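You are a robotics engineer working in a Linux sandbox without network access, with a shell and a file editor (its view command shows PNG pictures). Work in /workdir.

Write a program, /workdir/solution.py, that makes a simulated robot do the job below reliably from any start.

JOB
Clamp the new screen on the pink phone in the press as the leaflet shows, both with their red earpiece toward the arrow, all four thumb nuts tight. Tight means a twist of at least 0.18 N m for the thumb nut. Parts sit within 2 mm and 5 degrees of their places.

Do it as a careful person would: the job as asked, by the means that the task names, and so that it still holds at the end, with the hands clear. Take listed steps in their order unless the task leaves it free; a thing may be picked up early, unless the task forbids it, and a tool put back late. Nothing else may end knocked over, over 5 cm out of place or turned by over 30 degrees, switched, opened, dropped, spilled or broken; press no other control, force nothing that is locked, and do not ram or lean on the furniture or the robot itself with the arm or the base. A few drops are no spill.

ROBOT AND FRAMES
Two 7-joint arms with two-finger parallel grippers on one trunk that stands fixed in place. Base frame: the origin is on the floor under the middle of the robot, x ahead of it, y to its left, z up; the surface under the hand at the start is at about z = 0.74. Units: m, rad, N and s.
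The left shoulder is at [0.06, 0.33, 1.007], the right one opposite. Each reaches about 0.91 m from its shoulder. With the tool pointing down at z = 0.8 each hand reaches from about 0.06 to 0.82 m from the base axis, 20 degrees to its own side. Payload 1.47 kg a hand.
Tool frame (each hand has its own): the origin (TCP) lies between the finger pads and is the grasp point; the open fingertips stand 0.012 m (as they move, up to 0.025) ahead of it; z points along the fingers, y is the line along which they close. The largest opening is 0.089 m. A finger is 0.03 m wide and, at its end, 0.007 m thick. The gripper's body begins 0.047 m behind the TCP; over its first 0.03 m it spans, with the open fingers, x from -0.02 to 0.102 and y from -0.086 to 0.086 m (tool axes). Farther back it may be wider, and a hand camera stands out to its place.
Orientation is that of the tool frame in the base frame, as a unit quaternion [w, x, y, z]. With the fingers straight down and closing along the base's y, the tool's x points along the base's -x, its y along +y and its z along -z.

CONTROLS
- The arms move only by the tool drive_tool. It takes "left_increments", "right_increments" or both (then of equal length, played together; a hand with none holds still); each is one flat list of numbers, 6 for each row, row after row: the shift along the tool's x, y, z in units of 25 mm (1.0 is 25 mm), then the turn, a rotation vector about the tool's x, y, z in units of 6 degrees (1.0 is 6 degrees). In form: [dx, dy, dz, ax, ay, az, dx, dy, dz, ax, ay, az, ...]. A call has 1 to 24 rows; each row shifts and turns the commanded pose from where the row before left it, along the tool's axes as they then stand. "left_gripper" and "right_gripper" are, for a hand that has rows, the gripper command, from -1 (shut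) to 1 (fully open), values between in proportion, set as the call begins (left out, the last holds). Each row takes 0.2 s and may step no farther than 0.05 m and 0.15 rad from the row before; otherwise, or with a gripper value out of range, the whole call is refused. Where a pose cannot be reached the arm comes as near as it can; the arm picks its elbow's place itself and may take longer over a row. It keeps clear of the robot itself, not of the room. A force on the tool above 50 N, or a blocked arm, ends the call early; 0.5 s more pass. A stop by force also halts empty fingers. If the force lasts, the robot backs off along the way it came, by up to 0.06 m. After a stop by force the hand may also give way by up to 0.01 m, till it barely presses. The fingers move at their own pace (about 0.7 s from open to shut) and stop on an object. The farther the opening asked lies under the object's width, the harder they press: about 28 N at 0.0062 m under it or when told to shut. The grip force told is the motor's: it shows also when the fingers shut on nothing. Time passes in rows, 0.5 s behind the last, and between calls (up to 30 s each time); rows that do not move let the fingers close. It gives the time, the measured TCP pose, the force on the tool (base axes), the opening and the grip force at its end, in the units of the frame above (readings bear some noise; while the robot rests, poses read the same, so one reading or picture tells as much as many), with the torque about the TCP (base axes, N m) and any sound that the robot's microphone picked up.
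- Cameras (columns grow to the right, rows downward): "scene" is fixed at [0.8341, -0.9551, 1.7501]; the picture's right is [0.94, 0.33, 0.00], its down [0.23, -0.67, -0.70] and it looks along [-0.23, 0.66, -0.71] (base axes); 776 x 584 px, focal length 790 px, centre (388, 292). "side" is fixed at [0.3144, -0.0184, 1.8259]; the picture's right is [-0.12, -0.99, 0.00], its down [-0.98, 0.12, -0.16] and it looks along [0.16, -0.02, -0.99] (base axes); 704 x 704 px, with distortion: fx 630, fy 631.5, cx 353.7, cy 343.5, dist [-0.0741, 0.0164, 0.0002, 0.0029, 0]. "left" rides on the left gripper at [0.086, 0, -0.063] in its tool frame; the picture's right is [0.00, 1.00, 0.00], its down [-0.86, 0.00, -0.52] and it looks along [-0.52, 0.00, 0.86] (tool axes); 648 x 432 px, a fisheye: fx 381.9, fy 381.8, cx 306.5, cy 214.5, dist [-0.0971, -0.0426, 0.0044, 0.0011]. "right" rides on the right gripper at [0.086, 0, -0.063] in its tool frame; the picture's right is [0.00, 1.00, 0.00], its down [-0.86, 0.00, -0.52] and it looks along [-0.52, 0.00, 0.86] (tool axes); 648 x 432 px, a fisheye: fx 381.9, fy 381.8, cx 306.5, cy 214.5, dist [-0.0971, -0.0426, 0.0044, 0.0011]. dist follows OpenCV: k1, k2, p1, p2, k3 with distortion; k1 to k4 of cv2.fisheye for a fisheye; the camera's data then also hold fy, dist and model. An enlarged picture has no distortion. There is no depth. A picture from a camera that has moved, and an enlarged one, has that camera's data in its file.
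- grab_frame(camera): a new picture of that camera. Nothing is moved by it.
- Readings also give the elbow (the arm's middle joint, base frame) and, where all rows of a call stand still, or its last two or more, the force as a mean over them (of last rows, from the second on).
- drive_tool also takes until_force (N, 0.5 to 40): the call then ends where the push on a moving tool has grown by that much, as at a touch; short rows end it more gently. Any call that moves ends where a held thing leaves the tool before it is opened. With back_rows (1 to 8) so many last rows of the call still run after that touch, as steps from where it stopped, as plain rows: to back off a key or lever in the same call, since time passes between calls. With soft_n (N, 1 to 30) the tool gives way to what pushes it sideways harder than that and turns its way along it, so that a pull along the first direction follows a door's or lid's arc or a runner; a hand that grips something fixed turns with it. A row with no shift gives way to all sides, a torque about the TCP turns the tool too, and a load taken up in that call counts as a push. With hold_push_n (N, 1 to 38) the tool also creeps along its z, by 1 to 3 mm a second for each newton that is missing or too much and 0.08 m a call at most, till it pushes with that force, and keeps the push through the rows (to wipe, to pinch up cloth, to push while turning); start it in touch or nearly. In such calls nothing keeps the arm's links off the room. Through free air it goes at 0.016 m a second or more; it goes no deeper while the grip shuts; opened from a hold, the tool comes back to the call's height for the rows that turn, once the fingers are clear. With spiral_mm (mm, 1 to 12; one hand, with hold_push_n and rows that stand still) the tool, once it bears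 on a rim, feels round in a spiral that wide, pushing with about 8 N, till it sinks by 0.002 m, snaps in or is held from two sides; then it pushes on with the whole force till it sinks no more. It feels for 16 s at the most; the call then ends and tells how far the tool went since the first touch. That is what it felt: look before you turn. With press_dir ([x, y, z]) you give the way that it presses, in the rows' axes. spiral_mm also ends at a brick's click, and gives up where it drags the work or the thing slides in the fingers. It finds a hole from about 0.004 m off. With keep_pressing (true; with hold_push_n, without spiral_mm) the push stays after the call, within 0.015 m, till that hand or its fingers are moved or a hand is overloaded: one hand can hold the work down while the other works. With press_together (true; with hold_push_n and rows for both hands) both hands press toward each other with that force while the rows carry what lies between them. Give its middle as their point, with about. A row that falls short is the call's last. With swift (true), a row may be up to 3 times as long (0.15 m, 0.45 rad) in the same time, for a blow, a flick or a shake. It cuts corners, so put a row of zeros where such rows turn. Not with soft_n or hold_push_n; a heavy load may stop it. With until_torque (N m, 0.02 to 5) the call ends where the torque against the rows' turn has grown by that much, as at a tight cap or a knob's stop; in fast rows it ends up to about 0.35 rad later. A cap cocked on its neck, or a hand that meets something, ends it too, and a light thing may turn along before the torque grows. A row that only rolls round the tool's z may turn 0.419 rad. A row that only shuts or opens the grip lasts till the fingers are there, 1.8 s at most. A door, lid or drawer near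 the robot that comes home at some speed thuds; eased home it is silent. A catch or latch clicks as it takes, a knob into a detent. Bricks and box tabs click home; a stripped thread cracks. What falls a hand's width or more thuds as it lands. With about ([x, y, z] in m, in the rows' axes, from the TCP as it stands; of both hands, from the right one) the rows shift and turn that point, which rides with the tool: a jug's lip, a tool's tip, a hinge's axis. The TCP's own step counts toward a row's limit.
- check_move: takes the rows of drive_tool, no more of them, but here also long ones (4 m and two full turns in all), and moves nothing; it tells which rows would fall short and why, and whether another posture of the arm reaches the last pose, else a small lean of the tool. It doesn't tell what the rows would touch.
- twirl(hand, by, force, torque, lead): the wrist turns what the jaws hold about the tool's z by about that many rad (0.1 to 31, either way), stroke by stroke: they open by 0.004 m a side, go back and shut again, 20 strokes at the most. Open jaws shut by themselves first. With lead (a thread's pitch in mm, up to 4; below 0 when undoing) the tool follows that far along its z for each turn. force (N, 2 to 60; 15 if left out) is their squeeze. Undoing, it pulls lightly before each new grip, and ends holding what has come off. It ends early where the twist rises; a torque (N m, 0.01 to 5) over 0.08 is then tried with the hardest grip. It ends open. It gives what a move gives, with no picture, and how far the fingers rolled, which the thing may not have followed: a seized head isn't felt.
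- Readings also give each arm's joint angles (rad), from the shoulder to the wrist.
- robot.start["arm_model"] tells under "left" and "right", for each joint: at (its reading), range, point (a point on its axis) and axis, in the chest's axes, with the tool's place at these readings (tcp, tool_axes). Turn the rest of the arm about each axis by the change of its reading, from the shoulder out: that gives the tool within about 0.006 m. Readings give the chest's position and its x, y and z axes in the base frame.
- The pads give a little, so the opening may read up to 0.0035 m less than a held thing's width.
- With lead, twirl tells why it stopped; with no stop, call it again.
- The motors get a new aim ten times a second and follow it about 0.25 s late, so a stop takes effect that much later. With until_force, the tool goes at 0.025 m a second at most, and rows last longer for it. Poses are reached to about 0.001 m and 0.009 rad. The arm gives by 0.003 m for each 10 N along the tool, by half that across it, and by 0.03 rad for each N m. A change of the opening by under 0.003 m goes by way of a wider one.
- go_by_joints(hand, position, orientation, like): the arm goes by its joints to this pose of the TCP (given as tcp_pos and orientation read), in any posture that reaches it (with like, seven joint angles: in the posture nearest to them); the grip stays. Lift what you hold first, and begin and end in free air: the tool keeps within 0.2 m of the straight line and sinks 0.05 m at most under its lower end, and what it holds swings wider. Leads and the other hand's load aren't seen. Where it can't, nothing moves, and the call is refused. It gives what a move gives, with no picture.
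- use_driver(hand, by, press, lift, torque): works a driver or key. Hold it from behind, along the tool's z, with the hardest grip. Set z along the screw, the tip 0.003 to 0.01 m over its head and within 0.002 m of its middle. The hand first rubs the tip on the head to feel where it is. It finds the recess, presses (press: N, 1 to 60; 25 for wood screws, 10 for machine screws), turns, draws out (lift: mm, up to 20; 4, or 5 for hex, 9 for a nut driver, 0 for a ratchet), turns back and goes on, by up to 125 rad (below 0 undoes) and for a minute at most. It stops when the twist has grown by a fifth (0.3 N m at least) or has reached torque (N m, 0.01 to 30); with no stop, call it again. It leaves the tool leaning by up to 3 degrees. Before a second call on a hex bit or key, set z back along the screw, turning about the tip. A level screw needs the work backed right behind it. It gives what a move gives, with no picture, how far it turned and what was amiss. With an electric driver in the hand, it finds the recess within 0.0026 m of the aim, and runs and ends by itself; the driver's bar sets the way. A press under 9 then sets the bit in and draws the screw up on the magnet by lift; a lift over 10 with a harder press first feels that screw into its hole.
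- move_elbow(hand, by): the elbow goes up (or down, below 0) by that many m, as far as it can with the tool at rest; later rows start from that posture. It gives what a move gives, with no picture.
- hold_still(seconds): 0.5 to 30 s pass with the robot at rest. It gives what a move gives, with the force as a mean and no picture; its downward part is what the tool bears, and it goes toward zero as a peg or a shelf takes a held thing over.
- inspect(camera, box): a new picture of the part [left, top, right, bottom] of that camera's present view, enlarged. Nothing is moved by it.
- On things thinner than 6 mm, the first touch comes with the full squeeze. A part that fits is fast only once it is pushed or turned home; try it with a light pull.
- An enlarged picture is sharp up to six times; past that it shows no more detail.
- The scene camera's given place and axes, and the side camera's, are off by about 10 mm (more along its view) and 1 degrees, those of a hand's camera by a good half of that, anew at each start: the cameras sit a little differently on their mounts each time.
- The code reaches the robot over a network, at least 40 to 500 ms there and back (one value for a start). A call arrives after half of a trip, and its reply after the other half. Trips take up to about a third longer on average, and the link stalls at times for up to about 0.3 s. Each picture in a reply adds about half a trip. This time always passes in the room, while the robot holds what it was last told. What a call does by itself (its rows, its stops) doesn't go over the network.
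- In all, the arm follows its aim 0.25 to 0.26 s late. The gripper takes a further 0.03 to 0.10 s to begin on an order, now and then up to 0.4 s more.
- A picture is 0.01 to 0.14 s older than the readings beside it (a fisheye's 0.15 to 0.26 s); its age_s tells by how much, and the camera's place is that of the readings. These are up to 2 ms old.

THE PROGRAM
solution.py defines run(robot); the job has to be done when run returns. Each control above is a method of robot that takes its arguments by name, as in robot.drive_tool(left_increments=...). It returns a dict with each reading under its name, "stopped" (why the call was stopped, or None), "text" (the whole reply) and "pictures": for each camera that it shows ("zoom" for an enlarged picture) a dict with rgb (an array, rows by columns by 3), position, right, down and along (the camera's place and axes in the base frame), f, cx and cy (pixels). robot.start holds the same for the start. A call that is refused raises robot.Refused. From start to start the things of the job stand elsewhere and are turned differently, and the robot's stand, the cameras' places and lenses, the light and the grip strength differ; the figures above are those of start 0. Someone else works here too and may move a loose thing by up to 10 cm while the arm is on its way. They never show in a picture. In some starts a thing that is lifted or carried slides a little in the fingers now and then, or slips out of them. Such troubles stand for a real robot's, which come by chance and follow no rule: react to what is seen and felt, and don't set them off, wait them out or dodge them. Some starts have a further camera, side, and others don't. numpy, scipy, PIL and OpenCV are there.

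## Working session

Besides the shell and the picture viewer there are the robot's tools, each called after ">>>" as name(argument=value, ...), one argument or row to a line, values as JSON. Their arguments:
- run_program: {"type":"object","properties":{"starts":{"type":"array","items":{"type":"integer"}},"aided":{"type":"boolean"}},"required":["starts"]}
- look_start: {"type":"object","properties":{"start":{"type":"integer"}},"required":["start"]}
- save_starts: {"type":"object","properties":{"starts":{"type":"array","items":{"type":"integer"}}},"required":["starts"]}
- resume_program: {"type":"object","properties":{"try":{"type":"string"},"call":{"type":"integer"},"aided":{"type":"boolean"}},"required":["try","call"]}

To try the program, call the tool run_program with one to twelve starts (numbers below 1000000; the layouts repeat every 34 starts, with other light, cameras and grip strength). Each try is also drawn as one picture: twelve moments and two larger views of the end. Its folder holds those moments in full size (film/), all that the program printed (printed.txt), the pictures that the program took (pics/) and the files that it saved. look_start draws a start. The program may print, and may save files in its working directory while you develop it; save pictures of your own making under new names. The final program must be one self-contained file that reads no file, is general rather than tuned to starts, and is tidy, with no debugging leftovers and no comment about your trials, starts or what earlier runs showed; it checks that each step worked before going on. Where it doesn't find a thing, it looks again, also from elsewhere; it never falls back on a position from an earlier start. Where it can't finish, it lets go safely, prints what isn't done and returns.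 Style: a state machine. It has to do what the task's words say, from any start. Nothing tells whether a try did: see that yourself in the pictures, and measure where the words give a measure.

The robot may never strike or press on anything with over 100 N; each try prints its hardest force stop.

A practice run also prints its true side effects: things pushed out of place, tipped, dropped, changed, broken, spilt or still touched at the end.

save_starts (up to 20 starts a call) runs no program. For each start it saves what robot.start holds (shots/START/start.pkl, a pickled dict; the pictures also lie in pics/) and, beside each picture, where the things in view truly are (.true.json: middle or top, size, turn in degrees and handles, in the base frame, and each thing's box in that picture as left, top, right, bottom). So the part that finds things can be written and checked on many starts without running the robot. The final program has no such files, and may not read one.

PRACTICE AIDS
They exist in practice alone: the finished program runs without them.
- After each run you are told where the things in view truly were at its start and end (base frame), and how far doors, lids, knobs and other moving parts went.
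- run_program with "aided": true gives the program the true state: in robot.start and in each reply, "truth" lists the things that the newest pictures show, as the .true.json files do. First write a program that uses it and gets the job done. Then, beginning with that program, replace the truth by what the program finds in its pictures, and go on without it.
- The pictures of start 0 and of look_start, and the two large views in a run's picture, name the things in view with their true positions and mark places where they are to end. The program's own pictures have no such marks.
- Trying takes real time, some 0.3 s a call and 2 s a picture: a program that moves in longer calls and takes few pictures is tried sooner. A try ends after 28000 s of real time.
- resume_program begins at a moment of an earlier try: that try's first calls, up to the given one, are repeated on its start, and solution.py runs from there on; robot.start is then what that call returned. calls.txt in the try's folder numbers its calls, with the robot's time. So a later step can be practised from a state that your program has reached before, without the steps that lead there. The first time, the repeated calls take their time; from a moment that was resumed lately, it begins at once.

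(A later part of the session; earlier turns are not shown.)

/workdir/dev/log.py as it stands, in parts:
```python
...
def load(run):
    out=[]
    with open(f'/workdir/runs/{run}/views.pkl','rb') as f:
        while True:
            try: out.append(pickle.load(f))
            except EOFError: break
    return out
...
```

```bash
cd /workdir; grep -v "^   settle\|NEXT_PART\|is in place" runs/011_start1/printed.txt | cut -c1-230 | head -150
```

```text
[0s/0s] SURVEY  left
[12s/2s] CALIBRATE  left
   press [579.79  44.97 739.77] y89.8 t0.0 leaflet [750.    76.   739.77] y-2.0 t0.0 [(array([-1.31,  1.66, 10.06]), array([ 0.86, -6.32,  6.05])), (array([ 5.37,  5.59, -5.64]), array([0.42, 9.3 , 1.22]))]
[72s/92s] FIND green silicone pad left
   found [534.14 268.44 753.85] y89.4 t0.4
[73s/92s] APPROACH green silicone pad left
   measure #23 [531.08 269.57 753.2 ] y89.1 t0.1 share 0.97 err [-0.92 -0.42  0.7 ] truth y-91.0 t0 
   grasp left [531.08 269.61 775.29] y-90.9 t0.1 in part [ 0.   0.  22.1] y180.0 t0.0 stretch 0.399
[82s/108s] GRASP green silicone pad left
   tool [531.5 270.1 800.7] y-91.0 t0.4 w 0.058 j [0.342, 0.286, -0.215, 2.213, 0.087, 0.651, -1.52]
[90s/124s] CARRY green silicone pad left
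   measure #24 [530.92 269.78 777.62] y89.0 t1.2 share 0.92 err [-0.03 -0.22  0.12] truth y-91.0 t1 hold [ 0.63  0.34 22.67] y-179.9 t1.2
[93s/125s] SEAT green silicone pad left
   measure #25 [579.36  43.53 784.49] y90.2 t0.2 share 0.91 err [-0.65 -0.47 -0.01] truth y-90.0 t0 hold [ 0.63  0.35 22.71] y-179.8 t1.2
      call 87 drive_tool {'until_force': 6} ["stopped in row 6 (left hand): the force on the tool changed by as much as was asked; the commanded pose now lies on the row's line, as far along as the tool got"] [0.5804, 0.0453, 0.79
   lower gap 17.7 [580.66  44.84 769.49] y89.8 t0.4 F [-1.2, 0.3, -0.4]
      call 88 drive_tool {'hold_push_n': 7, 'spiral_mm': 3, 'press_dir': [0.007070770714007914, 0.026868928713229837, 0.9996139579214134]} ['the left tool went since the first touch: [-0.0013, 0.0005, -0.0177]', 'stopped in row 1 
   lower gap 0.0 [579.56  45.2  751.79] y89.5 t0.2 F [-0.8, 0.6, 0.3]
   tool [577.9  45.3 833.4] y-90.3 t1.2 w 0.0688 j [0.588, 0.543, -0.094, 1.7, 0.04, 0.89, -1.093]
[105s/142s] CHECK green silicone pad left
   measure #26 [579.54  45.3  752.09] y89.5 t0.1 share 0.90 err [-0.47  0.3   0.59] truth y-90.0 t0 
   miss [0.33 0.26 0.32] y-0.2 t0.1
[107s/143s] FIND pink phone left
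   found [623.31 270.33 752.67] y94.3 t0.4
[108s/143s] APPROACH pink phone left
   measure #28 [623.14 270.52 753.36] y94.3 t0.1 share 0.83 err [-0.86 -0.49  0.36] truth y-85.0 t0 
   grasp left [623.11 270.49 776.25] y-85.7 t0.1 in part [-0.  -0.  22.9] y-180.0 t0.0 stretch 0.490
[117s/152s] GRASP pink phone left
   tool [622.8 272.1 800.6] y-86.1 t0.1 w 0.0578 j [0.251, 0.531, -0.166, 1.829, 0.117, 0.789, -1.475]
[125s/170s] CARRY pink phone left
   measure #29 [622.72 271.78 776.56] y93.9 t0.6 share 0.73 err [-0.25 -0.25 -0.44] truth y-86.0 t0 hold [ 0.07  0.33 24.14] y-180.0 t0.6
[128s/171s] SEAT pink phone left
   measure #30 [581.09  44.1  783.53] y90.0 t0.2 share 0.77 err [ 0.08  0.09 -0.47] truth y-90.0 t0 hold [ 0.12  0.3  24.07] y-180.0 t0.6
   lower gap 0.2 [580.27  44.59 756.93] y89.7 t0.3 F [-0.3, 0.0, 2.3]
   tool [578.8  45.2 839.3] y-90.3 t0.5 w 0.0683 j [0.585, 0.536, -0.098, 1.691, 0.061, 0.908, -1.112]
[144s/190s] CHECK pink phone left
   measure #31 [580.2   44.62 757.41] y89.7 t0.1 share 0.79 err [ 0.2  -0.38  0.41] truth y-90.0 t0 
   miss [-0.34 -0.41  0.64] y-0.1 t0.1
[147s/191s] FIND new screen left
   found [436.18 269.33 751.94] y89.0 t0.6
[148s/191s] APPROACH new screen left
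   measure #33 [439.14 268.3  753.08] y89.0 t0.2 share 0.51 err [-0.86 -0.71  0.58] truth y-91.0 t0 
   grasp left [439.14 268.24 774.48] y-91.0 t0.2 in part [ 0.   0.  21.4] y-180.0 t0.0 stretch 0.308
[156s/200s] GRASP new screen left
   tool [437.6 268.3 800. ] y-90.8 t0.2 w 0.058 j [0.37, 0.031, -0.208, 2.56, 0.017, 0.55, -1.438]
[162s/211s] CARRY new screen left
   measure #34 [437.7  268.7  778.72] y88.9 t0.5 share 0.74 err [-0.29 -0.31  0.22] truth y-91.0 t0 hold [-0.62  0.32 21.68] y-179.8 t0.5
[164s/212s] SEAT new screen left
   measure #35 [580.9   46.37 783.01] y89.5 t0.2 share 0.75 err [-0.09 -0.63 -0.49] truth y-90.0 t0 hold [-0.65  0.32 21.69] y-179.8 t0.5
   lower gap -0.1 [580.3   44.52 764.71] y89.8 t0.1 F [-2.2, 1.4, 4.9]
   tool [579.7  45.5 843.9] y-90.0 t0.5 w 0.0688 j [0.572, 0.532, -0.084, 1.681, 0.052, 0.922, -1.101]
[178s/228s] CHECK new screen left
   measure #36 [580.15  44.75 764.68] y89.8 t0.1 share 0.66 err [-0.85 -0.25  0.18] truth y-90.0 t0 
   miss [-0.22 -0.35 -0.09] y0.0 t0.1
[180s/229s] FIND yellow foam pad left
   found [ 513.72 -181.7   753.44] y92.0 t0.2
[182s/229s] APPROACH yellow foam pad left
   measure #38 [ 514.83 -185.07  752.55] y92.2 t0.2 share 0.99 err [-0.19 -0.08 -0.45] truth y-88.0 t0 
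   grasp right [ 514.74 -185.12  775.45] y92.2 t0.2 in part [-0.   0.  22.9] y-0.0 t0.0 stretch 0.400
[190s/243s] GRASP yellow foam pad right
   tool [ 515.  -185.1  802. ] y92.1 t0.4 w 0.0581 j [2.618, -0.421, -2.295, 2.194, -0.485, 0.714, -0.953]
[196s/254s] CARRY yellow foam pad right
   measure #39 [ 514.49 -185.49  778.32] y92.4 t0.6 share 0.87 err [-0.47 -0.49 -0.68] truth y-88.0 t1 hold [-0.4  -0.34 23.18] y-0.2 t0.8
[198s/255s] SEAT yellow foam pad right
   measure #40 [580.01  43.73 783.88] y89.8 t0.3 share 0.87 err [ 0.03 -0.27 -0.12] truth y-90.0 t0 hold [-0.4  -0.27 23.11] y-0.0 t1.0
      call 190 drive_tool {'until_force': 6} ["stopped in row 4 (right hand): the force on the tool changed by as much as was asked; the commanded pose now lies on the row's line, as far along as the tool got"] [0.5802, 0.0454, 0.
   lower gap 0.8 [580.29  45.09 768.58] y89.7 t0.2 F [-0.8, -1.6, -1.4]
   tool [578.2  46.  851.4] y89.7 t1.1 w 0.0689 j [3.047, -1.108, -1.902, 1.351, -1.051, 1.37, -0.436]
[212s/273s] CHECK yellow foam pad right
   measure #41 [580.44  45.07 767.62] y89.9 t0.2 share 0.95 err [ 0.43  0.07 -0.38] truth y-90.0 t0 
   miss [ 0.1  -0.65 -0.15] y0.1 t0.2
[214s/274s] FIND pressure plate right
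   found [ 768.   -262.29  745.08] y20.5 t2.8
[215s/274s] APPROACH pressure plate right
   measure #43 [ 769.91 -262.39  746.13] y20.4 t2.7 share 0.66 err [ 0.72 -0.4   2.11] truth y21.0 t3 
   grasp right [ 776.6  -261.99  792.1 ] y5.4 t7.3 in part [ 4.36 -1.17 46.23] y-15.0 t10.0 stretch 0.613
[222s/282s] GRASP pressure plate right
   tool [ 776.5 -260.7  816.2] y5.1 t7.3 w 0.0255 j [2.765, -1.22, -2.105, 0.995, -1.016, 1.234, 0.377]
[229s/298s] CARRY pressure plate right
   measure #44 [ 768.18 -261.24  768.87] y20.4 t2.6 share 0.63 err [-1.06 -0.15  0.85] truth y21.0 t3 hold [-14.28  -0.16  45.7 ] y-15.5 t9.8
[232s/298s] SEAT pressure plate right
   measure #45 [580.28  43.51 802.05] y89.8 t1.3 share 0.58 err [-0.52 -0.16  1.04] truth y90.0 t1 hold [-13.96  -0.17  45.68] y-15.4 t10.7
   lower gap 0.5 [579.81  44.75 776.29] y89.7 t0.4 F [0.2, 1.2, 3.2]
   tool [577.5  38.7 880. ] y74.6 t11.1 w 0.0368 j [2.847, -1.075, -1.805, 1.541, -1.025, 1.189, -0.175]
[249s/320s] CHECK pressure plate right
   measure #46 [579.68  44.42 775.74] y89.8 t0.1 share 0.55 err [-0.34 -0.57 -0.26] truth y90.0 t0 
   miss [-0.54  0.11 -0.03] y0.0 t0.1
[252s/321s] FIND thumb nut right
   found [719.37 -95.94 740.12] y-3.8 t6.7
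[252s/321s] APPROACH thumb nut right
      call 233 drive_tool {} ['right hand out of reach, approached as far as the arm can: row 15 (row 15: joint 1 at its end (1 is at the shoulder); short by 0.008 m and 0.07 rad)'] [0.6913, -0.0671, 0.8452] F [-0.3, -0.3, 0.0] T 
      call 234 drive_tool {} ['right hand out of reach, approached as far as the arm can: row 1 (row 1: joint 1 at its end (1 is at the shoulder); short by 0.015 m and 0.105 rad)'] [0.6926, -0.0685, 0.845] F [0.2, 0.0, -0.3] T [-0
      call 235 drive_tool {} ['right hand out of reach, approached as far as the arm can: row 1 (row 1: joint 1 at its end (1 is at the shoulder); short by 0.01 m and 0.07 rad)'] [0.6941, -0.0705, 0.8447] F [0.3, -1.0, 0.5] T [0.0
      call 236 drive_tool {} ['right hand out of reach, approached as far as the arm can: row 1 (row 1: joint 1 at its end (1 is at the shoulder); short by 0.009 m and 0.07 rad)'] [0.6951, -0.0722, 0.8441] F [-0.3, 1.0, 0.2] T [0.
      call 237 drive_tool {} ['right hand out of reach, approached as far as the arm can: row 1 (row 1: joint 1 at its end (1 is at the shoulder); short by 0.008 m and 0.07 rad)'] [0.6952, -0.0734, 0.8436] F [1.2, -0.5, 0.6] T [-0
      call 238 drive_tool {} ['right hand out of reach, approached as far as the arm can: row 1 (row 1: joint 1 at its end (1 is at the shoulder); short by 0.008 m and 0.052 rad)'] [0.6968, -0.0756, 0.8427] F [0.9, -0.4, -0.6] T [
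      call 239 drive_tool {} ['right hand out of reach, approached as far as the arm can: row 1 (row 1: joint 1 at its end (1 is at the shoulder); short by 0.007 m and 0.052 rad)'] [0.6972, -0.0763, 0.8421] F [-0.3, -0.7, -0.3] T 
      call 240 drive_tool {} ['right hand out of reach, approached as far as the arm can: row 1 (row 1: joint 1 at its end (1 is at the shoulder); short by 0.016 m and 0.122 rad)'] [0.6984, -0.0773, 0.8421] F [0.4, -1.2, 0.1] T [-
      call 241 drive_tool {} ['right hand out of reach, approached as far as the arm can: row 1 (row 1: joint 1 at its end (1 is at the shoulder); short by 0.015 m and 0.122 rad)'] [0.6983, -0.078, 0.8421] F [-0.1, -0.1, -0.5] T [
      call 242 drive_tool {} ['right hand out of reach, approached as far as the arm can: row 1 (row 1: joint 1 at its end (1 is at the shoulder); short by 0.014 m and 0.105 rad)'] [0.6994, -0.0787, 0.8422] F [0.5, 0.2, 0.7] T [0.
      call 243 drive_tool {} ['right hand out of reach, approached as far as the arm can: row 1 (row 1: joint 1 at its end (1 is at the shoulder); short by 0.014 m and 0.105 rad)'] [0.6989, -0.0795, 0.8419] F [0.0, -0.9, 0.1] T [-
APPROACH: the right arm falls short of its aim
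[259s/334s] RECOVER thumb nut right
      call 245 drive_tool {} ['right hand out of reach, approached as far as the arm can: row 2 (row 2: joint 1 at its end (1 is at the shoulder); short by 0.01 m and 0.0 rad)'] [0.6989, -0.0803, 0.8507] F [0.6, -0.1, 0.0] T [0.0,
[261s/336s] FIND thumb nut right
   found [716.47 -92.69 741.89] y-3.2 t4.9
[261s/336s] APPROACH thumb nut right
      call 248 drive_tool {} ['right hand out of reach, approached as far as the arm can: row 2 (row 2: joint 1 at its end (1 is at the shoulder); short by 0.007 m and 0.052 rad)'] [0.7012, -0.0818, 0.8485] F [-0.2, 0.6, 1.2] T [0
      call 249 drive_tool {} ['right hand out of reach, approached as far as the arm can: row 1 (row 1: joint 1 at its end (1 is at the shoulder); short by 0.016 m and 0.105 rad)'] [0.7021, -0.0825, 0.8478] F [0.0, 0.2, 0.6] T [0.
      call 250 drive_tool {} ['right hand out of reach, approached as far as the arm can: row 1 (row 1: joint 1 at its end (1 is at the shoulder); short by 0.01 m and 0.07 rad)'] [0.7039, -0.0831, 0.8462] F [0.3, 0.6, 0.6] T [0.01
      call 251 drive_tool {} ['right hand out of reach, approached as far as the arm can: row 1 (row 1: joint 1 at its end (1 is at the shoulder); short by 0.009 m and 0.052 rad)'] [0.7049, -0.0835, 0.8463] F [0.0, 0.3, -0.5] T [0
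      call 252 drive_tool {} ['right hand out of reach, approached as far as the arm can: row 1 (row 1: joint 1 at its end (1 is at the shoulder); short by 0.009 m and 0.052 rad)'] [0.7056, -0.084, 0.845] F [-0.2, 0.1, -0.3] T [-0
      call 253 drive_tool {} ['right hand out of reach, approached as far as the arm can: row 1 (row 1: joint 1 at its end (1 is at the shoulder); short by 0.007 m and 0.052 rad)'] [0.7071, -0.0857, 0.8438] F [-0.8, 0.6, -0.7] T [
      call 254 drive_tool {} ['right hand out of reach, approached as far as the arm can: row 1 (row 1: joint 1 at its end (1 is at the shoulder); short by 0.007 m and 0.035 rad)'] [0.7072, -0.0857, 0.8439] F [-1.1, 0.5, 0.8] T [0
      call 255 drive_tool {} ['right hand out of reach, approached as far as the arm can: row 1 (row 1: joint 1 at its end (1 is at the shoulder); short by 0.006 m and 0.035 rad)'] [0.7084, -0.0865, 0.8429] F [-0.4, -0.4, 0.6] T [
      call 256 drive_tool {} ['right hand out of reach, approached as far as the arm can: row 1 (row 1: joint 1 at its end (1 is at the shoulder); short by 0.006 m and 0.035 rad)'] [0.7084, -0.0863, 0.8431] F [0.8, 0.6, -0.6] T [-
      call 257 drive_tool {} ['right hand out of reach, approached as far as the arm can: row 1 (row 1: joint 1 at its end (1 is at the shoulder); short by 0.005 m and 0.035 rad)'] [0.7092, -0.0866, 0.842] F [0.0, -0.9, 0.1] T [0.
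      call 258 drive_tool {} ['right hand out of reach, approached as far as the arm can: row 1 (row 1: joint 1 at its end (1 is at the shoulder); short by 0.005 m and 0.035 rad)'] [0.7092, -0.0866, 0.8421] F [0.8, 0.4, 0.1] T [-0
APPROACH: the right arm falls short of its aim
[266s/346s] RECOVER thumb nut right
      call 260 drive_tool {} ['right hand out of reach, approached as far as the arm can: row 2 (row 2: joint 1 at its end (1 is at the shoulder); short by 0.007 m and 0.0 rad)'] [0.7084, -0.086, 0.856] F [0.3, 0.3, -0.9] T [-0.02
[268s/349s] FIND thumb nut right
   found [716.83 -92.52 741.28] y-2.2 t2.3
[269s/349s] APPROACH thumb nut right
      call 263 drive_tool {} ['right hand out of reach, approached as far as the arm can: row 2 (row 2: joint 1 at its end (1 is at the shoulder); short by 0.012 m and 0.035 rad)'] [0.7118, -0.0879, 0.8494] F [1.4, 0.6, 1.1] T [0.
      call 264 drive_tool {} ['right hand out of reach, approached as far as the arm can: row 1 (row 1: joint 1 at its end (1 is at the shoulder); short by 0.009 m and 0.035 rad)'] [0.7126, -0.0894, 0.8469] F [0.0, 0.1, -0.1] T [-
      call 265 drive_tool {} ['right hand out of reach, approached as far as the arm can: row 1 (row 1: joint 1 at its end (1 is at the shoulder); short by 0.005 m and 0.017 rad)'] [0.7133, -0.0895, 0.8448] F [0.3, 0.5, -0.8] T [-
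      call 266 drive_tool {} ['right hand out of reach, approached as far as the arm can: row 1 (row 1: joint 1 at its end (1 is at the shoulder); short by 0.004 m and 0.017 rad)'] [0.7135, -0.0896, 0.8426] F [0.6, 0.1, 0.3] T [-0
      call 267 drive_tool {} ['right hand out of reach, approached as far as the arm can: row 1 (row 1: joint 1 at its end (1 is at the shoulder); short by 0.004 m and 0.017 rad)'] [0.7144, -0.0914, 0.842] F [0.2, 1.1, -0.4] T [0.
      call 268 drive_tool {} ['right hand out of reach, approached as far as the arm can: row 1 (row 1: joint 1 at its end (1 is at the shoulder); short by 0.004 m and 0.017 rad)'] [0.7143, -0.0913, 0.842] F [0.0, -0.2, 0.2] T [-0
      call 269 drive_tool {} ['right hand out of reach, approached as far as the arm can: row 1 (row 1: joint 1 at its end (1 is at the shoulder); short by 0.003 m and 0.017 rad)'] [0.714, -0.0902, 0.8405] F [0.5, 0.8, 0.7] T [0.0
      call 270 drive_tool {} ['right hand out of reach, approached as far as the arm can: row 1 (row 1: joint 1 at its end (1 is at the shoulder); short by 0.003 m and 0.0 rad)'] [0.7152, -0.091, 0.8408] F [0.3, 0.7, -0.4] T [-0.0
   measure #50 [716.53 -96.58 743.62] y-10.2 t31.6 share 0.93 err [-0.36  0.34  0.01] truth y61.0 t33 
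   measure #52 [716.03 -96.42 743.25] y5.2 t31.3 share 0.94 err [-0.79  0.48 -0.34] truth y61.0 t33 
   measure #54 [715.76 -97.15 741.75] y5.3 t30.1 share 0.90 err [-0.78 -0.42 -1.76] truth y61.0 t33 
   measure #56 [717.41 -96.12 739.98] y5.3 t24.5 share 0.88 err [ 0.09 -0.03 -3.2 ] truth y61.0 t33 
   grasp right [714.06 -87.38 772.98] y69.3 t14.9 in part [-2.35 -5.51 33.78] y60.0 t30.0 stretch 0.561
[301s/393s] GRASP thumb nut right
   tool [715.2 -87.1 799.7] y69.3 t15.2 w 0.026 j [2.751, -1.377, -1.759, 1.358, -1.522, 1.234, -0.218]
[307s/404s] CARRY thumb nut right
   measure #57 [718.51 -99.26 769.04] y133.4 t39.7 share 0.68 err [ 0.41 -1.48 -1.18] truth y61.0 t34 hold [-14.61   0.86  29.73] y-71.5 t44.7
[312s/405s] SET_ASIDE thumb nut right
   measure #58 [ 409.68 -118.22  763.6 ] y-141.1 t10.9 share 0.72 err [-0.58  1.39 -2.03] truth y-31.0 t7 hold [-15.72  -1.44  29.38] y106.8 t48.7
      call 306 drive_tool {'until_force': 4} ["stopped in row 10 (right hand): the force on the tool changed by as much as was asked; the commanded pose now lies on the row's line, as far along as the tool got"] [0.4182, -0.1283, 
   lower gap -0.8 [ 410.34 -119.45  738.92] y29.4 t0.3 F [0.2, 1.0, 0.4]
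[333s/428s] APPROACH thumb nut right
      call 310 drive_tool {} ['right hand out of reach, approached as far as the arm can: row 1 (row 1: joint 1, 5 at its end (1 is at the shoulder); short by 0.003 m and 0.052 rad)'] [0.4277, -0.1404, 0.8245] F [-0.5, 0.0, -0.3] 
      call 311 drive_tool {} ['right hand out of reach, approached as far as the arm can: row 1 (row 1: joint 1, 5 at its end (1 is at the shoulder); short by 0.002 m and 0.07 rad)'] [0.4262, -0.1419, 0.8247] F [0.2, -0.8, 0.3] T 
      call 312 drive_tool {} ['right hand out of reach, approached as far as the arm can: row 1 (row 1: joint 1, 5 at its end (1 is at the shoulder); short by 0.002 m and 0.07 rad)'] [0.4241, -0.1424, 0.8261] F [-0.3, -0.2, 0.1] T
      call 313 drive_tool {} ['right hand out of reach, approached as far as the arm can: row 1 (row 1: joint 1, 5 at its end (1 is at the shoulder); short by 0.002 m and 0.07 rad)'] [0.4227, -0.1431, 0.8269] F [-0.1, -1.3, 0.5] T
```

```bash
cd /workdir; grep -v "^   settle\|NEXT_PART\|is in place\|out of reach" runs/011_start1/printed.txt | cut -c1-200 | sed -n '120,150p'; echo ======; grep -v "^   settle\|NEXT_PART\|is in place\|until_force" runs/011_start4/printed.txt | cut -c1-200 | sed -n '1,125p'
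```

```text
APPROACH: the right arm falls short of its aim
[348s/457s] RECOVER thumb nut right
[350s/459s] FIND thumb nut right
   found [ 409.75 -115.33  736.17] y4.8 t1.2
[350s/459s] APPROACH thumb nut right
   measure #62 [ 409.27 -117.49  740.08] y2.9 t0.4 share 0.93 err [-0.7  -0.54  0.58] truth y140.0 t0 
   grasp left [ 409.38 -117.66  768.66] y-57.1 t0.4 in part [ 0.    0.   28.58] y-60.0 t0.0 stretch 0.494
[362s/480s] GRASP thumb nut left
   tool [ 409.4 -118.3  794.5] y-56.9 t0.1 w 0.0245 j [0.778, 0.55, 0.145, 1.815, -0.108, 0.785, -0.012]
[367s/491s] CARRY thumb nut left
   measure #63 [ 408.93 -118.21  764.66] y9.0 t0.5 share 0.85 err [-0.02 -0.17  0.16] truth y140.0 t0 hold [-0.14  0.42 29.44] y-65.9 t0.6
[369s/492s] SEAT thumb nut left
   measure #64 [624.7   -7.05 802.33] y29.2 t1.5 share 0.87 err [-0.17 -0.2  -0.17] truth y161.0 t0 hold [ 0.07  0.35 29.07] y-65.4 t1.2
      call 363 drive_tool {'until_force': 4} ["stopped in row 3 (left hand): the force on the tool changed by as much as was asked; the commanded pose now lies on the row's line, as far along as the t
   lower gap 0.1 [623.97  -7.46 789.84] y29.4 t0.3 F [-0.1, 0.0, 0.2]
   tool [623.4  -6.9 818.9] y-36.0 t1.5 w 0.0243 j [0.52, 0.777, 0.028, 1.353, -0.031, 0.99, -0.07]
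[377s/502s] RUN_DOWN thumb nut left
      call 365 twirl {'hand': 'left', 'by': 31.0, 'force': 15, 'torque': 0.06, 'lead': 1.0} ['fingers rolled: 0.017', 'strokes: 2', 'stopped: the twist at the wrist rose to the torque asked for'] [0.6
   tool [621.   -7.5 879.7] y-36.8 t1.5 w 0.0357 j [0.517, 0.702, 0.038, 1.3, -0.035, 1.115, -0.082]
[385s/517s] CHECK thumb nut left
   measure #65 [623.95  -7.56 789.98] y26.4 t0.7 share 0.92 err [ 0.01 -0.63  0.48] truth y163.0 t0 
CHECK: the thumb nut does not sit right
[387s/518s] RECOVER thumb nut left
[390s/522s] FIND thumb nut left
   found [613.14   3.17 754.33] y-1.0 t0.6
[391s/522s] APPROACH thumb nut left
APPROACH: the thumb nut lies where no grasp fits
[391s/522s] RECOVER thumb nut left
[393s/525s] FIND thumb nut left
   found [613.09   3.17 754.05] y-1.0 t0.3
[393s/525s] APPROACH thumb nut left
======
[0s/0s] SURVEY  left
[11s/3s] CALIBRATE  left
   press [579.98  95.   739.98] y90.1 t0.0 leaflet [766.    94.   739.98] y0.0 t0.0 [(array([-2.01,  1.68,  2.36]), array([12.41,  0.46,  7.45])), (array([ 2.86, -4.32,  5.75]), array([ -1.26, -10.84,
[77s/100s] FIND green silicone pad left
   found [609.44 316.94 752.41] y107.3 t1.8
[77s/100s] APPROACH green silicone pad left
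   measure #24 [599.09 353.15 753.55] y106.3 t0.1 share 0.93 err [0.09 0.15 1.05] truth y-74.0 t0 
   grasp left [599.08 353.18 775.65] y-73.7 t0.1 in part [-0.   0.  22.1] y180.0 t0.0 stretch 0.464
[89s/120s] GRASP green silicone pad left
   tool [598.6 353.8 800.2] y-73.6 t0.2 w 0.0577 j [0.44, 0.517, -0.524, 1.937, 0.356, 0.78, -1.569]
[94s/131s] CARRY green silicone pad left
   measure #25 [598.82 353.99 777.67] y106.3 t0.9 share 0.90 err [-0.14 -0.01  0.17] truth y-74.0 t1 hold [-0.04  0.06 22.13] y-179.9 t0.9
[96s/132s] SEAT green silicone pad left
   measure #26 [578.23  94.03 784.55] y90.0 t0.2 share 0.94 err [0.24 0.03 0.05] truth y-90.0 t0 hold [-0.08  0.06 22.15] y-179.9 t0.9
   lower gap 0.1 [580.48  95.01 752.05] y90.1 t0.2 F [-0.4, 0.6, 0.4]
   tool [579.9  95.  833.9] y-90.0 t0.9 w 0.0689 j [0.759, 0.506, -0.379, 1.799, 0.225, 0.864, -1.292]
[109s/150s] CHECK green silicone pad left
   measure #27 [580.38  95.   752.04] y90.0 t0.3 share 0.84 err [-0.62 -0.01  0.54] truth y-90.0 t0 
   miss [-0.   -0.4   0.06] y-0.0 t0.3
[111s/151s] FIND pink phone left
   found [687.05 381.3  752.86] y111.5 t0.4
[112s/151s] APPROACH pink phone left
   measure #29 [686.94 381.31 753.2 ] y111.6 t0.3 share 0.83 err [-0.06  0.28  0.2 ] truth y-68.0 t0 
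   grasp left [686.93 381.18 776.09] y-68.4 t0.3 in part [ 0.   0.  22.9] y180.0 t0.0 stretch 0.553
[120s/161s] GRASP pink phone left
   tool [686.9 381.7 801. ] y-68.2 t0.3 w 0.058 j [0.26, 0.775, -0.454, 1.489, 0.379, 0.962, -1.487]
[126s/175s] CARRY pink phone left
   measure #30 [686.91 381.8  777.7 ] y111.8 t0.6 share 0.78 err [-0.1  -0.24 -0.3 ] truth y-68.0 t0 hold [ 0.04 -0.02 23.01] y-180.0 t0.3
[129s/176s] SEAT pink phone left
   measure #31 [579.61  95.29 784.3 ] y89.9 t0.4 share 0.80 err [ 0.58 -0.73  0.3 ] truth y-90.0 t0 hold [ 0.11 -0.02 22.9 ] y-180.0 t0.2
   lower gap 2.4 [579.68  94.93 759.4 ] y90.0 t0.2 F [0.4, -0.4, 0.0]
      call 119 drive_tool {'hold_push_n': 7, 'spiral_mm': 3, 'press_dir': [-0.007072043820664192, -0.001414408764132854, 0.9999739924838278]} ['the left tool went since the first touch: [-0.0002, 0.00
   lower gap 1.3 [579.65  94.73 758.3 ] y90.1 t0.3 F [2.9, 3.6, 8.8]
   tool [575.6  94.1 835. ] y-89.4 t0.4 w 0.0684 j [0.698, 0.494, -0.309, 1.794, 0.194, 0.887, -1.26]
[167s/217s] CHECK pink phone left
   measure #32 [579.54  94.84 757.33] y90.4 t0.2 share 0.82 err [-0.45 -0.17  0.33] truth y-90.0 t0 
   miss [-0.16  0.44  0.35] y0.3 t0.2
[170s/218s] FIND new screen left
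   found [509.35 324.75 752.44] y106.3 t0.3
[171s/218s] APPROACH new screen left
   measure #34 [511.47 325.57 753.22] y106.2 t0.1 share 0.54 err [ 0.47 -0.44  0.72] truth y-74.0 t0 
   grasp left [511.47 325.53 774.61] y-73.8 t0.1 in part [ 0.  -0.  21.4] y-180.0 t0.0 stretch 0.376
[179s/227s] GRASP new screen left
   tool [511.6 326.1 800. ] y-73.9 t0.1 w 0.0579 j [0.496, 0.248, -0.483, 2.302, 0.199, 0.628, -1.428]
[187s/245s] CARRY new screen left
   measure #35 [511.73 325.12 778.05] y106.2 t0.5 share 0.73 err [-0.28  0.11 -0.45] truth y-74.0 t0 hold [ 0.9   0.01 21.65] y179.9 t0.6
[190s/246s] SEAT new screen left
   measure #36 [580.64  94.91 783.26] y90.4 t0.4 share 0.72 err [-0.37 -0.1  -0.24] truth y-90.0 t0 hold [ 0.93 -0.02 21.64] y179.9 t0.5
   lower gap -0.4 [580.47  95.01 764.57] y90.0 t0.2 F [-0.3, -0.5, 3.3]
   tool [580.9  96.4 844. ] y-90.2 t0.5 w 0.0688 j [0.689, 0.492, -0.311, 1.766, 0.194, 0.918, -1.281]
[203s/264s] CHECK new screen left
   measure #37 [580.45  95.1  764.72] y89.9 t0.2 share 0.71 err [0.45 0.09 0.22] truth y-90.0 t0 
   miss [ 0.1  -0.47 -0.26] y-0.2 t0.2
[206s/265s] FIND yellow foam pad left
   found [ 535.07 -128.52  752.96] y91.9 t0.0
[207s/265s] APPROACH yellow foam pad left
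   measure #39 [ 534.8  -129.85  753.19] y92.1 t0.2 share 0.97 err [-0.21  0.14  0.19] truth y-88.0 t0 
   grasp left [ 534.77 -129.92  776.09] y-87.9 t0.2 in part [ 0.  -0.  22.9] y180.0 t0.0 stretch 0.585
[213s/274s] GRASP yellow foam pad left
   tool [ 535.2 -130.   800.8] y-87.9 t0.6 w 0.0579 j [0.93, 0.852, -0.236, 1.292, 0.195, 1.016, -0.864]
[220s/286s] CARRY yellow foam pad left
   measure #40 [ 535.31 -130.06  778.05] y92.3 t0.6 share 0.86 err [ 0.28 -1.07  0.05] truth y-88.0 t1 hold [ 0.06  0.04 22.45] y179.8 t0.2
[222s/287s] SEAT yellow foam pad left
   measure #41 [579.72  95.47 784.08] y90.1 t0.4 share 0.90 err [-0.27 -0.56  0.07] truth y-90.0 t0 hold [ 0.01  0.01 22.43] y179.9 t0.1
   lower gap 2.4 [579.76  94.69 770.37] y90.1 t0.2 F [-0.4, -0.5, 0.9]
      call 183 drive_tool {'hold_push_n': 7, 'spiral_mm': 3, 'press_dir': [0.004243260248293644, -0.0014144200827646794, 0.9999899970291177]} ['the left tool went since the first touch: [-0.0003, -0.0
   lower gap 1.9 [580.09  94.42 769.87] y88.9 t0.2 F [-6.1, 0.4, 12.6]
   tool [579.7  94.5 845. ] y-92.3 t0.4 w 0.0687 j [0.632, 0.48, -0.234, 1.772, 0.129, 0.909, -1.269]
[260s/321s] CHECK yellow foam pad left
   measure #42 [580.03  94.58 768.36] y89.2 t0.0 share 0.98 err [ 0.03 -0.42  0.36] truth y-91.0 t0 
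   miss [-0.42 -0.05  0.38] y-0.9 t0.0
[262s/322s] FIND pressure plate left
   found [ 672.51 -126.77  747.75] y87.9 t5.6
[263s/322s] APPROACH pressure plate left
   measure #44 [ 672.42 -130.16  754.14] y92.8 t0.8 share 0.70 err [ 0.65 -0.16  1.13] truth y-87.0 t0 
   grasp right [ 673.03 -130.15  799.18] y17.8 t0.8 in part [ 0.    0.   45.05] y-75.0 t0.0 stretch 0.573
[272s/336s] GRASP pressure plate right
   tool [ 672.9 -130.1  824.1] y17.7 t0.8 w 0.0255 j [0.806, 0.909, -0.752, 1.33, 0.628, 1.159, -0.316]
[280s/352s] CARRY pressure plate right
   measure #45 [ 671.63 -130.75  778.45] y92.7 t0.3 share 0.68 err [-0.34  0.18  1.44] truth y-87.0 t0 hold [-0.78  0.2  45.57] y-75.0 t0.9
[282s/353s] SEAT pressure plate right
   measure #46 [579.98  94.9  803.68] y90.0 t0.5 share 0.71 err [-0.04 -0.25  1.68] truth y-90.0 t0 hold [-0.89  0.21 45.54] y-75.0 t0.9
   lower gap 1.0 [579.79  95.47 776.99] y90.1 t0.2 F [0.1, 0.2, 1.2]
   tool [582.2  96.7 882.1] y15.1 t1.0 w 0.0369 j [1.047, 0.949, -0.709, 1.028, 0.578, 1.358, 0.176]
[293s/367s] CHECK pressure plate right
   measure #47 [579.68  95.6  776.66] y90.1 t0.3 share 0.64 err [-0.23 -0.42  0.66] truth y-90.0 t0 
   miss [0.6  0.3  0.68] y0.0 t0.3
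[296s/368s] FIND thumb nut right
   found [ 735.62 -249.2   744.49] y0.1 t2.4
[296s/368s] APPROACH thumb nut right
   measure #49 [ 735.84 -248.66  746.36] y3.2 t0.7 share 0.94 err [ 0.91 -0.6   0.86] truth y170.0 t0 
   measure #51 [ 735.76 -248.61  746.35] y3.1 t0.7 share 0.92 err [ 0.86 -0.6   0.85] truth y170.0 t0 
   grasp right [ 736.13 -248.59  774.93] y-26.9 t0.7 in part [ 0.    0.   28.58] y-30.0 t0.0 stretch 0.608
[310s/383s] GRASP thumb nut right
   tool [ 736.7 -247.8  799.3] y-26.7 t0.8 w 0.0242 j [0.534, 1.114, -0.808, 1.056, 0.754, 1.258, 0.276]
[318s/396s] CARRY thumb nut right
   measure #52 [ 736.23 -247.62  771.2 ] y11.7 t0.9 share 0.83 err [ 0.34 -0.66 -0.3 ] truth y175.0 t0 hold [-0.31 -0.03 28.3 ] y-38.4 t0.1
[320s/397s] SEAT thumb nut right
   measure #53 [536.07 146.45 800.16] y89.8 t0.9 share 0.83 err [ 0.06  0.34 -0.34] truth y-107.0 t1 hold [-0.23 -0.09 28.44] y-38.6 t1.1
   lower gap -0.3 [536.18 147.57 789.66] y89.8 t0.5 F [-0.6, -0.6, 0.1]
   tool [536.5 148.  818.1] y51.2 t0.6 w 0.0242 j [1.114, 0.97, -0.565, 1.129, 0.492, 1.182, -0.332]
[337s/415s] RUN_DOWN thumb nut right
      call 253 twirl {'hand': 'right', 'by': 31.0, 'force': 15, 'torque': 0.06, 'lead': 1.0} ['fingers rolled: 18.85', 'strokes: 7'] [0.5364, 0.1471, 0.8152] F [-0.8, 0.5, 0.1] T [0.03, 0.01, 0.04] w 
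      call 254 twirl {'hand': 'right', 'by': 17.15, 'force': 15, 'torque': 0.06, 'lead': 1.0} ['fingers rolled: 15.708', 'strokes: 6'] [0.5368, 0.1472, 0.8127] F [0.3, -0.1, 0.4] T [-0.02, 0.0, 0.0] w
      call 255 twirl {'hand': 'right', 'by': 1.4419999999999984, 'force': 15, 'torque': 0.06, 'lead': 1.0} ['fingers rolled: 1.449', 'strokes: 2'] [0.537, 0.1469, 0.8129] F [0.1, -0.2, -0.2] T [-0.01,
   tool [537.8 146.7 871.5] y-90.6 t0.7 w 0.0356 j [0.915, 0.848, -0.232, 1.084, 0.194, 1.236, 2.278]
[433s/564s] CHECK thumb nut right
   measure #54 [536.04 147.04 783.92] y93.5 t2.0 share 0.86 err [ 0.04 -0.22  0.41] truth y-8.0 t0 
   miss [ 0.08 -0.11 -6.06] y3.4 t2.0
[435s/565s] FIND thumb nut right
   found [ 763.17 -341.53  738.82] y5.6 t0.9
[435s/565s] APPROACH thumb nut right
   measure #56 [ 763.37 -341.51  740.2 ] y8.8 t0.4 share 0.93 err [ 0.41 -0.48  0.7 ] truth y156.0 t0 
   grasp right [ 763.54 -341.38  768.78] y8.8 t0.4 in part [ 0.   -0.   28.58] y-0.0 t0.0 stretch 0.629
[443s/575s] GRASP thumb nut right
   tool [ 763.4 -341.7  793. ] y9.1 t0.3 w 0.0245 j [-0.009, 1.072, -0.014, 0.895, 0.009, 1.176, -0.178]
[450s/591s] CARRY thumb nut right
   measure #57 [ 764.27 -341.53  764.76] y4.7 t0.6 share 0.76 err [0.2  0.5  0.26] truth y169.0 t0 hold [ 1.12  0.03 27.94] y4.4 t0.8
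[452s/592s] SEAT thumb nut right
   measure #58 [624.42  42.84 802.81] y28.7 t1.1 share 0.78 err [0.52 0.94 0.31] truth y-166.0 t1 hold [ 1.36  0.06 27.57] y5.9 t0.7
   lower gap 0.3 [624.37  42.99 790.24] y30.0 t0.3 F [0.4, 0.2, 0.2]
   tool [623.2  42.  817.8] y35.9 t0.5 w 0.0239 j [0.499, 0.876, 0.133, 1.183, -0.106, 1.082, 0.007]
[466s/608s] RUN_DOWN thumb nut right
      call 290 twirl {'hand': 'right', 'by': 31.0, 'force': 15, 'torque': 0.06, 'lead': 1.0} ['fingers rolled: 18.675', 'strokes: 7'] [0.624, 0.0433, 0.8158] F [-0.6, -0.2, 0.4] T [-0.03, 0.0, -0.02] 
      call 291 twirl {'hand': 'right', 'by': 17.325, 'force': 15, 'torque': 0.06, 'lead': 1.0} ['fingers rolled: 15.708', 'strokes: 6'] [0.6239, 0.0424, 0.8138] F [-0.1, 0.1, 0.2] T [-0.01, -0.04, -0.
```

```bash
cd /workdir; python3 - <<'E'
import pickle,numpy as np
np.set_printoptions(suppress=True,precision=4,linewidth=200)
st=pickle.load(open('shots/0/start.pkl','rb'))
for h in ('left','right'):
    m=st['arm_model'][h]
    for k,v in m.items(): print(h,k,np.array(v))
E
for s in $(seq 0 16); do python3 -c "
import pickle;st=pickle.load(open('/workdir/shots/$s/start.pkl','rb'));print($s,st['left_joint angles'],st['right_joint angles'],st['chest position'])"; done
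```

```text
left at [-1.5399  0.5405  1.7384  1.9377 -0.5486  1.3408 -2.7773]
left range [[-3.0543  3.0543]
 [-2.0246  2.0595]
 [-3.0543  3.0543]
 [-0.0524  3.1591]
 [-3.0543  3.0543]
 [-1.6581  3.1067]
 [-3.0543  3.0543]]
left point [[0.06   0.33   0.    ]
 [0.06   0.33   0.    ]
 [0.0647 0.4807 0.2512]
 [0.1162 0.4716 0.2557]
 [0.4563 0.3854 0.2422]
 [0.4563 0.3854 0.2422]
 [0.5274 0.3584 0.1453]]
left axis [[ 0.      0.     -1.    ]
 [-0.9995  0.0308  0.    ]
 [-0.0159 -0.5144 -0.8574]
 [ 0.1927  0.8399 -0.5074]
 [-0.9101  0.3463  0.2275]
 [ 0.3557  0.9346  0.0003]
 [-0.0006 -0.0001  1.    ]]
left slides [False False False False False False False]
left tcp [ 0.5275  0.3584 -0.0045]
left tool_axes [[-1.     -0.0006 -0.0006]
 [-0.0006  1.      0.0001]
 [ 0.0006  0.0001 -1.    ]]
right at [ 1.4779 -0.3412 -0.9036  2.0827 -0.2775  1.2856 -2.4578]
right range [[-3.0543  3.0543]
 [-2.0246  2.0595]
 [-3.0543  3.0543]
 [-0.0524  3.1591]
 [-3.0543  3.0543]
 [-1.6581  3.1067]
 [-3.0543  3.0543]]
right point [[ 0.06   -0.33    0.    ]
 [ 0.06   -0.33    0.    ]
 [ 0.0509 -0.4276  0.2761]
 [ 0.0948 -0.4009  0.287 ]
 [ 0.3793 -0.1966  0.2623]
 [ 0.3793 -0.1966  0.2623]
 [ 0.4383 -0.1486  0.1653]]
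right axis [[ 0.      0.      1.    ]
 [-0.9957  0.0926  0.    ]
 [-0.031  -0.3331  0.9424]
 [-0.5476  0.7944  0.2628]
 [ 0.7442  0.606  -0.281 ]
 [-0.6315  0.7754 -0.0001]
 [ 0.0003  0.0001 -1.    ]]
right slides [False False False False False False False]
right tcp [ 0.4383 -0.1486  0.0155]
right tool_axes [[-1.      0.0003 -0.0003]
 [ 0.0003  1.      0.0001]
 [ 0.0003  0.0001 -1.    ]]
0 [-1.539, 0.541, 1.738, 1.937, -0.548, 1.34, -2.777] [1.478, -0.34, -0.904, 2.082, -0.278, 1.286, -2.457] [0.0001, 0.0001, 1.0071]
1 [0.684, -0.298, -0.26, 2.124, -0.079, 1.307, -2.688] [1.023, -0.405, -0.354, 2.026, -0.138, 1.499, -2.436] [0.0001, -0.0, 1.007]
2 [0.691, -0.269, -0.25, 2.068, -0.068, 1.335, -2.676] [1.374, -0.588, -0.777, 2.066, -0.4, 1.524, -2.433] [0.0001, -0.0, 1.0071]
3 [0.677, -0.307, -0.253, 2.065, -0.077, 1.375, -2.691] [1.421, -0.49, -0.869, 2.178, -0.382, 1.314, -2.428] [-0.0, 0.0, 1.007]
4 [1.597, -0.49, -1.173, 2.087, -0.469, 1.288, -2.532] [1.443, -0.482, -0.836, 2.025, -0.354, 1.461, -2.431] [0.0002, 0.0, 1.0073]
5 [0.972, -0.543, -0.675, 2.211, -0.335, 1.381, -2.705] [0.833, -0.288, -0.171, 1.957, -0.049, 1.47, -2.47] [0.0, 0.0, 1.0071]
6 [1.367, -0.922, -0.798, 2.147, -0.614, 1.709, -2.428] [0.471, -0.038, 0.089, 1.847, 0.003, 1.333, -2.581] [-0.0001, 0.0002, 1.0071]
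7 [0.649, -0.424, -0.297, 2.258, -0.126, 1.293, -2.73] [1.117, -0.517, -0.44, 2.1, -0.213, 1.518, -2.402] [0.0002, -0.0, 1.007]
8 [1.049, -0.56, -0.567, 2.061, -0.29, 1.567, -2.587] [1.028, -0.41, -0.36, 2.04, -0.141, 1.489, -2.435] [-0.0001, -0.0002, 1.007]
9 [1.452, -0.726, -0.805, 2.105, -0.501, 1.587, -2.358] [0.524, -0.101, -0.01, 2.032, -0.002, 1.211, -2.628] [-0.0, 0.0001, 1.0069]
10 [-1.03, -0.625, 0.75, 2.136, 0.412, 1.497, 2.728] [0.799, -0.264, -0.134, 2.051, -0.037, 1.353, -2.464] [-0.0, 0.0001, 1.0069]
11 [0.675, -0.323, -0.26, 2.098, -0.084, 1.358, -2.697] [0.84, -0.326, -0.194, 2.077, -0.063, 1.384, -2.475] [-0.0002, 0.0001, 1.0069]
12 [0.646, -0.377, -0.257, 2.033, -0.094, 1.475, -2.728] [1.489, -0.4, -0.874, 1.979, -0.307, 1.433, -2.442] [-0.0, -0.0002, 1.0068]
13 [1.557, -0.518, -1.147, 2.11, -0.49, 1.297, -2.531] [1.414, -0.51, -0.843, 2.133, -0.38, 1.381, -2.428] [-0.0002, 0.0001, 1.0071]
14 [1.452, -0.819, -0.761, 2.086, -0.534, 1.695, -2.339] [0.367, -0.059, 0.073, 1.847, 0.003, 1.353, -2.702] [0.0, 0.0001, 1.0068]
15 [0.661, -0.382, -0.284, 2.211, -0.108, 1.3, -2.716] [1.454, -0.33, -0.881, 2.068, -0.264, 1.299, -2.468] [0.0001, -0.0001, 1.007]
16 [0.663, -0.37, -0.274, 2.159, -0.101, 1.34, -2.712] [0.977, -0.187, -0.457, 1.957, -0.084, 1.354, -2.595] [-0.0, 0.0001, 1.0071]
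```

```bash
cd /workdir; cat dev/log.py; grep -n "spiral\|lower gap\|until_force" runs/011_start4/printed.txt | sed -n 1,22p | sed 's/the force on the tool changed by as much as was asked; the commanded pose now lies on the row.s line, as far along as the tool got/TOUCH/' | cut -c1-600; grep -n "call 36[345]" runs/011_start1/printed.txt; grep -h "until_force': 4" runs/011_start*/printed.txt | sed 's/.*got"\]//' 
```

```text
from off import *
import sol as S
def load(run):
    out=[]
    with open(f'/workdir/runs/{run}/views.pkl','rb') as f:
        while True:
            try: out.append(pickle.load(f))
            except EOFError: break
    return out
def view(e,camera=None):
    pic=dict(e['pic']); pic['rgb']=cv2.imdecode(e['png'],1)
    if camera is None:
        camera=S.Camera.__new__(S.Camera); camera.__dict__.update(e['camera'])
    return S.View(pic,camera,e['place'],e['opening'])
def bgr(e): return cv2.imdecode(e['png'],1)[...,::-1].copy()
KINDS={k.name:k for k in S.STACK+[S.NUT]}
if __name__=='__main__':
    L=load(sys.argv[1]); idx=[int(a) for a in sys.argv[4:]] or range(len(L)); ims=[]
    for i in idx:
        im=bgr(L[i]); cv2.putText(im,f"{i} {L[i]['state']} {L[i]['hand']}",(5,22),0,0.8,(0,0,255),2); ims.append(im)
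    mont.mont(ims,'/workdir/v/a.png',int(sys.argv[2]),int(sys.argv[3]))
19:      call 85 drive_tool {'until_force': 6} ["stopped in row 13 (left hand): TOUCH"] [0.5802, 0.0949, 0.7742] F [-0.4, 0.6, 0.4] T [-0.01, 0.03, 0.04] w 0.0577
20:   lower gap 0.1 [580.48  95.01 752.05] y90.1 t0.2 F [-0.4, 0.6, 0.4]
41:      call 118 drive_tool {'until_force': 6} ["stopped in row 10 (left hand): TOUCH"] [0.5797, 0.0952, 0.7823] F [0.4, -0.4, 0.0] T [0.05, -0.01, 0.02] w 0.058
42:   lower gap 2.4 [579.68  94.93 759.4 ] y90.0 t0.2 F [0.4, -0.4, 0.0]
43:      call 119 drive_tool {'hold_push_n': 7, 'spiral_mm': 3, 'press_dir': [-0.007072043820664192, -0.001414408764132854, 0.9999739924838278]} ['the left tool went since the first touch: [-0.0002, 0.0001, -0.0007]'] [0.5795, 0.0951, 0.7812] F [5.2, 1.4, 5.8] T [-0.01, 0.06, -0.28] w 0.058
44:   lower gap 1.3 [579.65  94.73 758.3 ] y90.1 t0.3 F [2.9, 3.6, 8.8]
65:   lower gap -0.4 [580.47  95.01 764.57] y90.0 t0.2 F [-0.3, -0.5, 3.3]
86:      call 182 drive_tool {'until_force': 6} ["stopped in row 5 (left hand): TOUCH"] [0.5798, 0.0946, 0.7928] F [-0.4, -0.5, 0.9] T [0.03, 0.01, 0.0] w 0.0579
87:   lower gap 2.4 [579.76  94.69 770.37] y90.1 t0.2 F [-0.4, -0.5, 0.9]
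88:      call 183 drive_tool {'hold_push_n': 7, 'spiral_mm': 3, 'press_dir': [0.004243260248293644, -0.0014144200827646794, 0.9999899970291177]} ['the left tool went since the first touch: [-0.0003, -0.0001, -0.0003]'] [0.58, 0.0943, 0.7924] F [-2.5, -0.4, 8.4] T [0.12, 0.13, 0.79] w 0.0579
89:   lower gap 1.9 [580.09  94.42 769.87] y88.9 t0.2 F [-6.1, 0.4, 12.6]
110:      call 213 drive_tool {'until_force': 6} ["stopped in row 10 (right hand): TOUCH"] [0.5814, 0.0961, 0.8225] F [0.1, 0.2, 1.2] T [0.04, -0.01, -0.02] w 0.0255
111:   lower gap 1.0 [579.79  95.47 776.99] y90.1 t0.2 F [0.1, 0.2, 1.2]
133:      call 251 drive_tool {'until_force': 4} ["stopped in row 3 (right hand): TOUCH"] [0.5365, 0.148, 0.8181] F [-0.6, -0.6, 0.1] T [0.01, 0.04, -0.02] w 0.0242
134:   lower gap -0.3 [536.18 147.57 789.66] y89.8 t0.5 F [-0.6, -0.6, 0.1]
160:      call 288 drive_tool {'until_force': 4} ["stopped in row 3 (right hand): TOUCH"] [0.6232, 0.042, 0.8178] F [0.4, 0.2, 0.2] T [0.0, 0.0, 0.0] w 0.0239
161:   lower gap 0.3 [624.37  42.99 790.24] y30.0 t0.3 F [0.4, 0.2, 0.2]
220:      call 363 drive_tool {'until_force': 4} ["stopped in row 3 (left hand): the force on the tool changed by as much as was asked; the commanded pose now lies on the row's line, as far along as the tool got"] [0.6234, -0.0069, 0.8189] F [-0.1, 0.0, 0.2] T [0.01, -0.03, -0.28] w 0.0243
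224:      call 365 twirl {'hand': 'left', 'by': 31.0, 'force': 15, 'torque': 0.06, 'lead': 1.0} ['fingers rolled: 0.017', 'strokes: 2', 'stopped: the twist at the wrist rose to the torque asked for'] [0.6234, -0.0069, 0.8189] F [-0.7, 0.3, -0.6] T [0.01, -0.01, -0.04] w 0.0373
 [0.6237, -0.0064, 0.8192] F [-0.1, 0.2, -0.6] T [0.06, 0.03, 0.0] w 0.0257
 [0.623, 0.0972, 0.8187] F [3.0, 1.0, -0.3] T [-0.02, -0.02, 0.02] w 0.0259
 [0.5365, 0.097, 0.821] F [0.9, -0.3, -0.9] T [-0.02, -0.01, 0.02] w 0.0238
 [0.4495, -0.0472, 0.7709] F [-0.8, -0.3, 0.7] T [-0.01, 0.01, 0.02] w 0.0243
 [0.5355, -0.0065, 0.8193] F [0.2, 0.8, 0.4] T [0.08, 0.0, 0.02] w 0.0259
 [0.4182, -0.1283, 0.7701] F [0.2, 1.0, 0.4] T [-0.03, 0.01, 0.0] w 0.026
 [0.6234, -0.0069, 0.8189] F [-0.1, 0.0, 0.2] T [0.01, -0.03, -0.28] w 0.0243
 [0.5365, 0.148, 0.8181] F [-0.6, -0.6, 0.1] T [0.01, 0.04, -0.02] w 0.0242
 [0.6232, 0.042, 0.8178] F [0.4, 0.2, 0.2] T [0.0, 0.0, 0.0] w 0.0239
```

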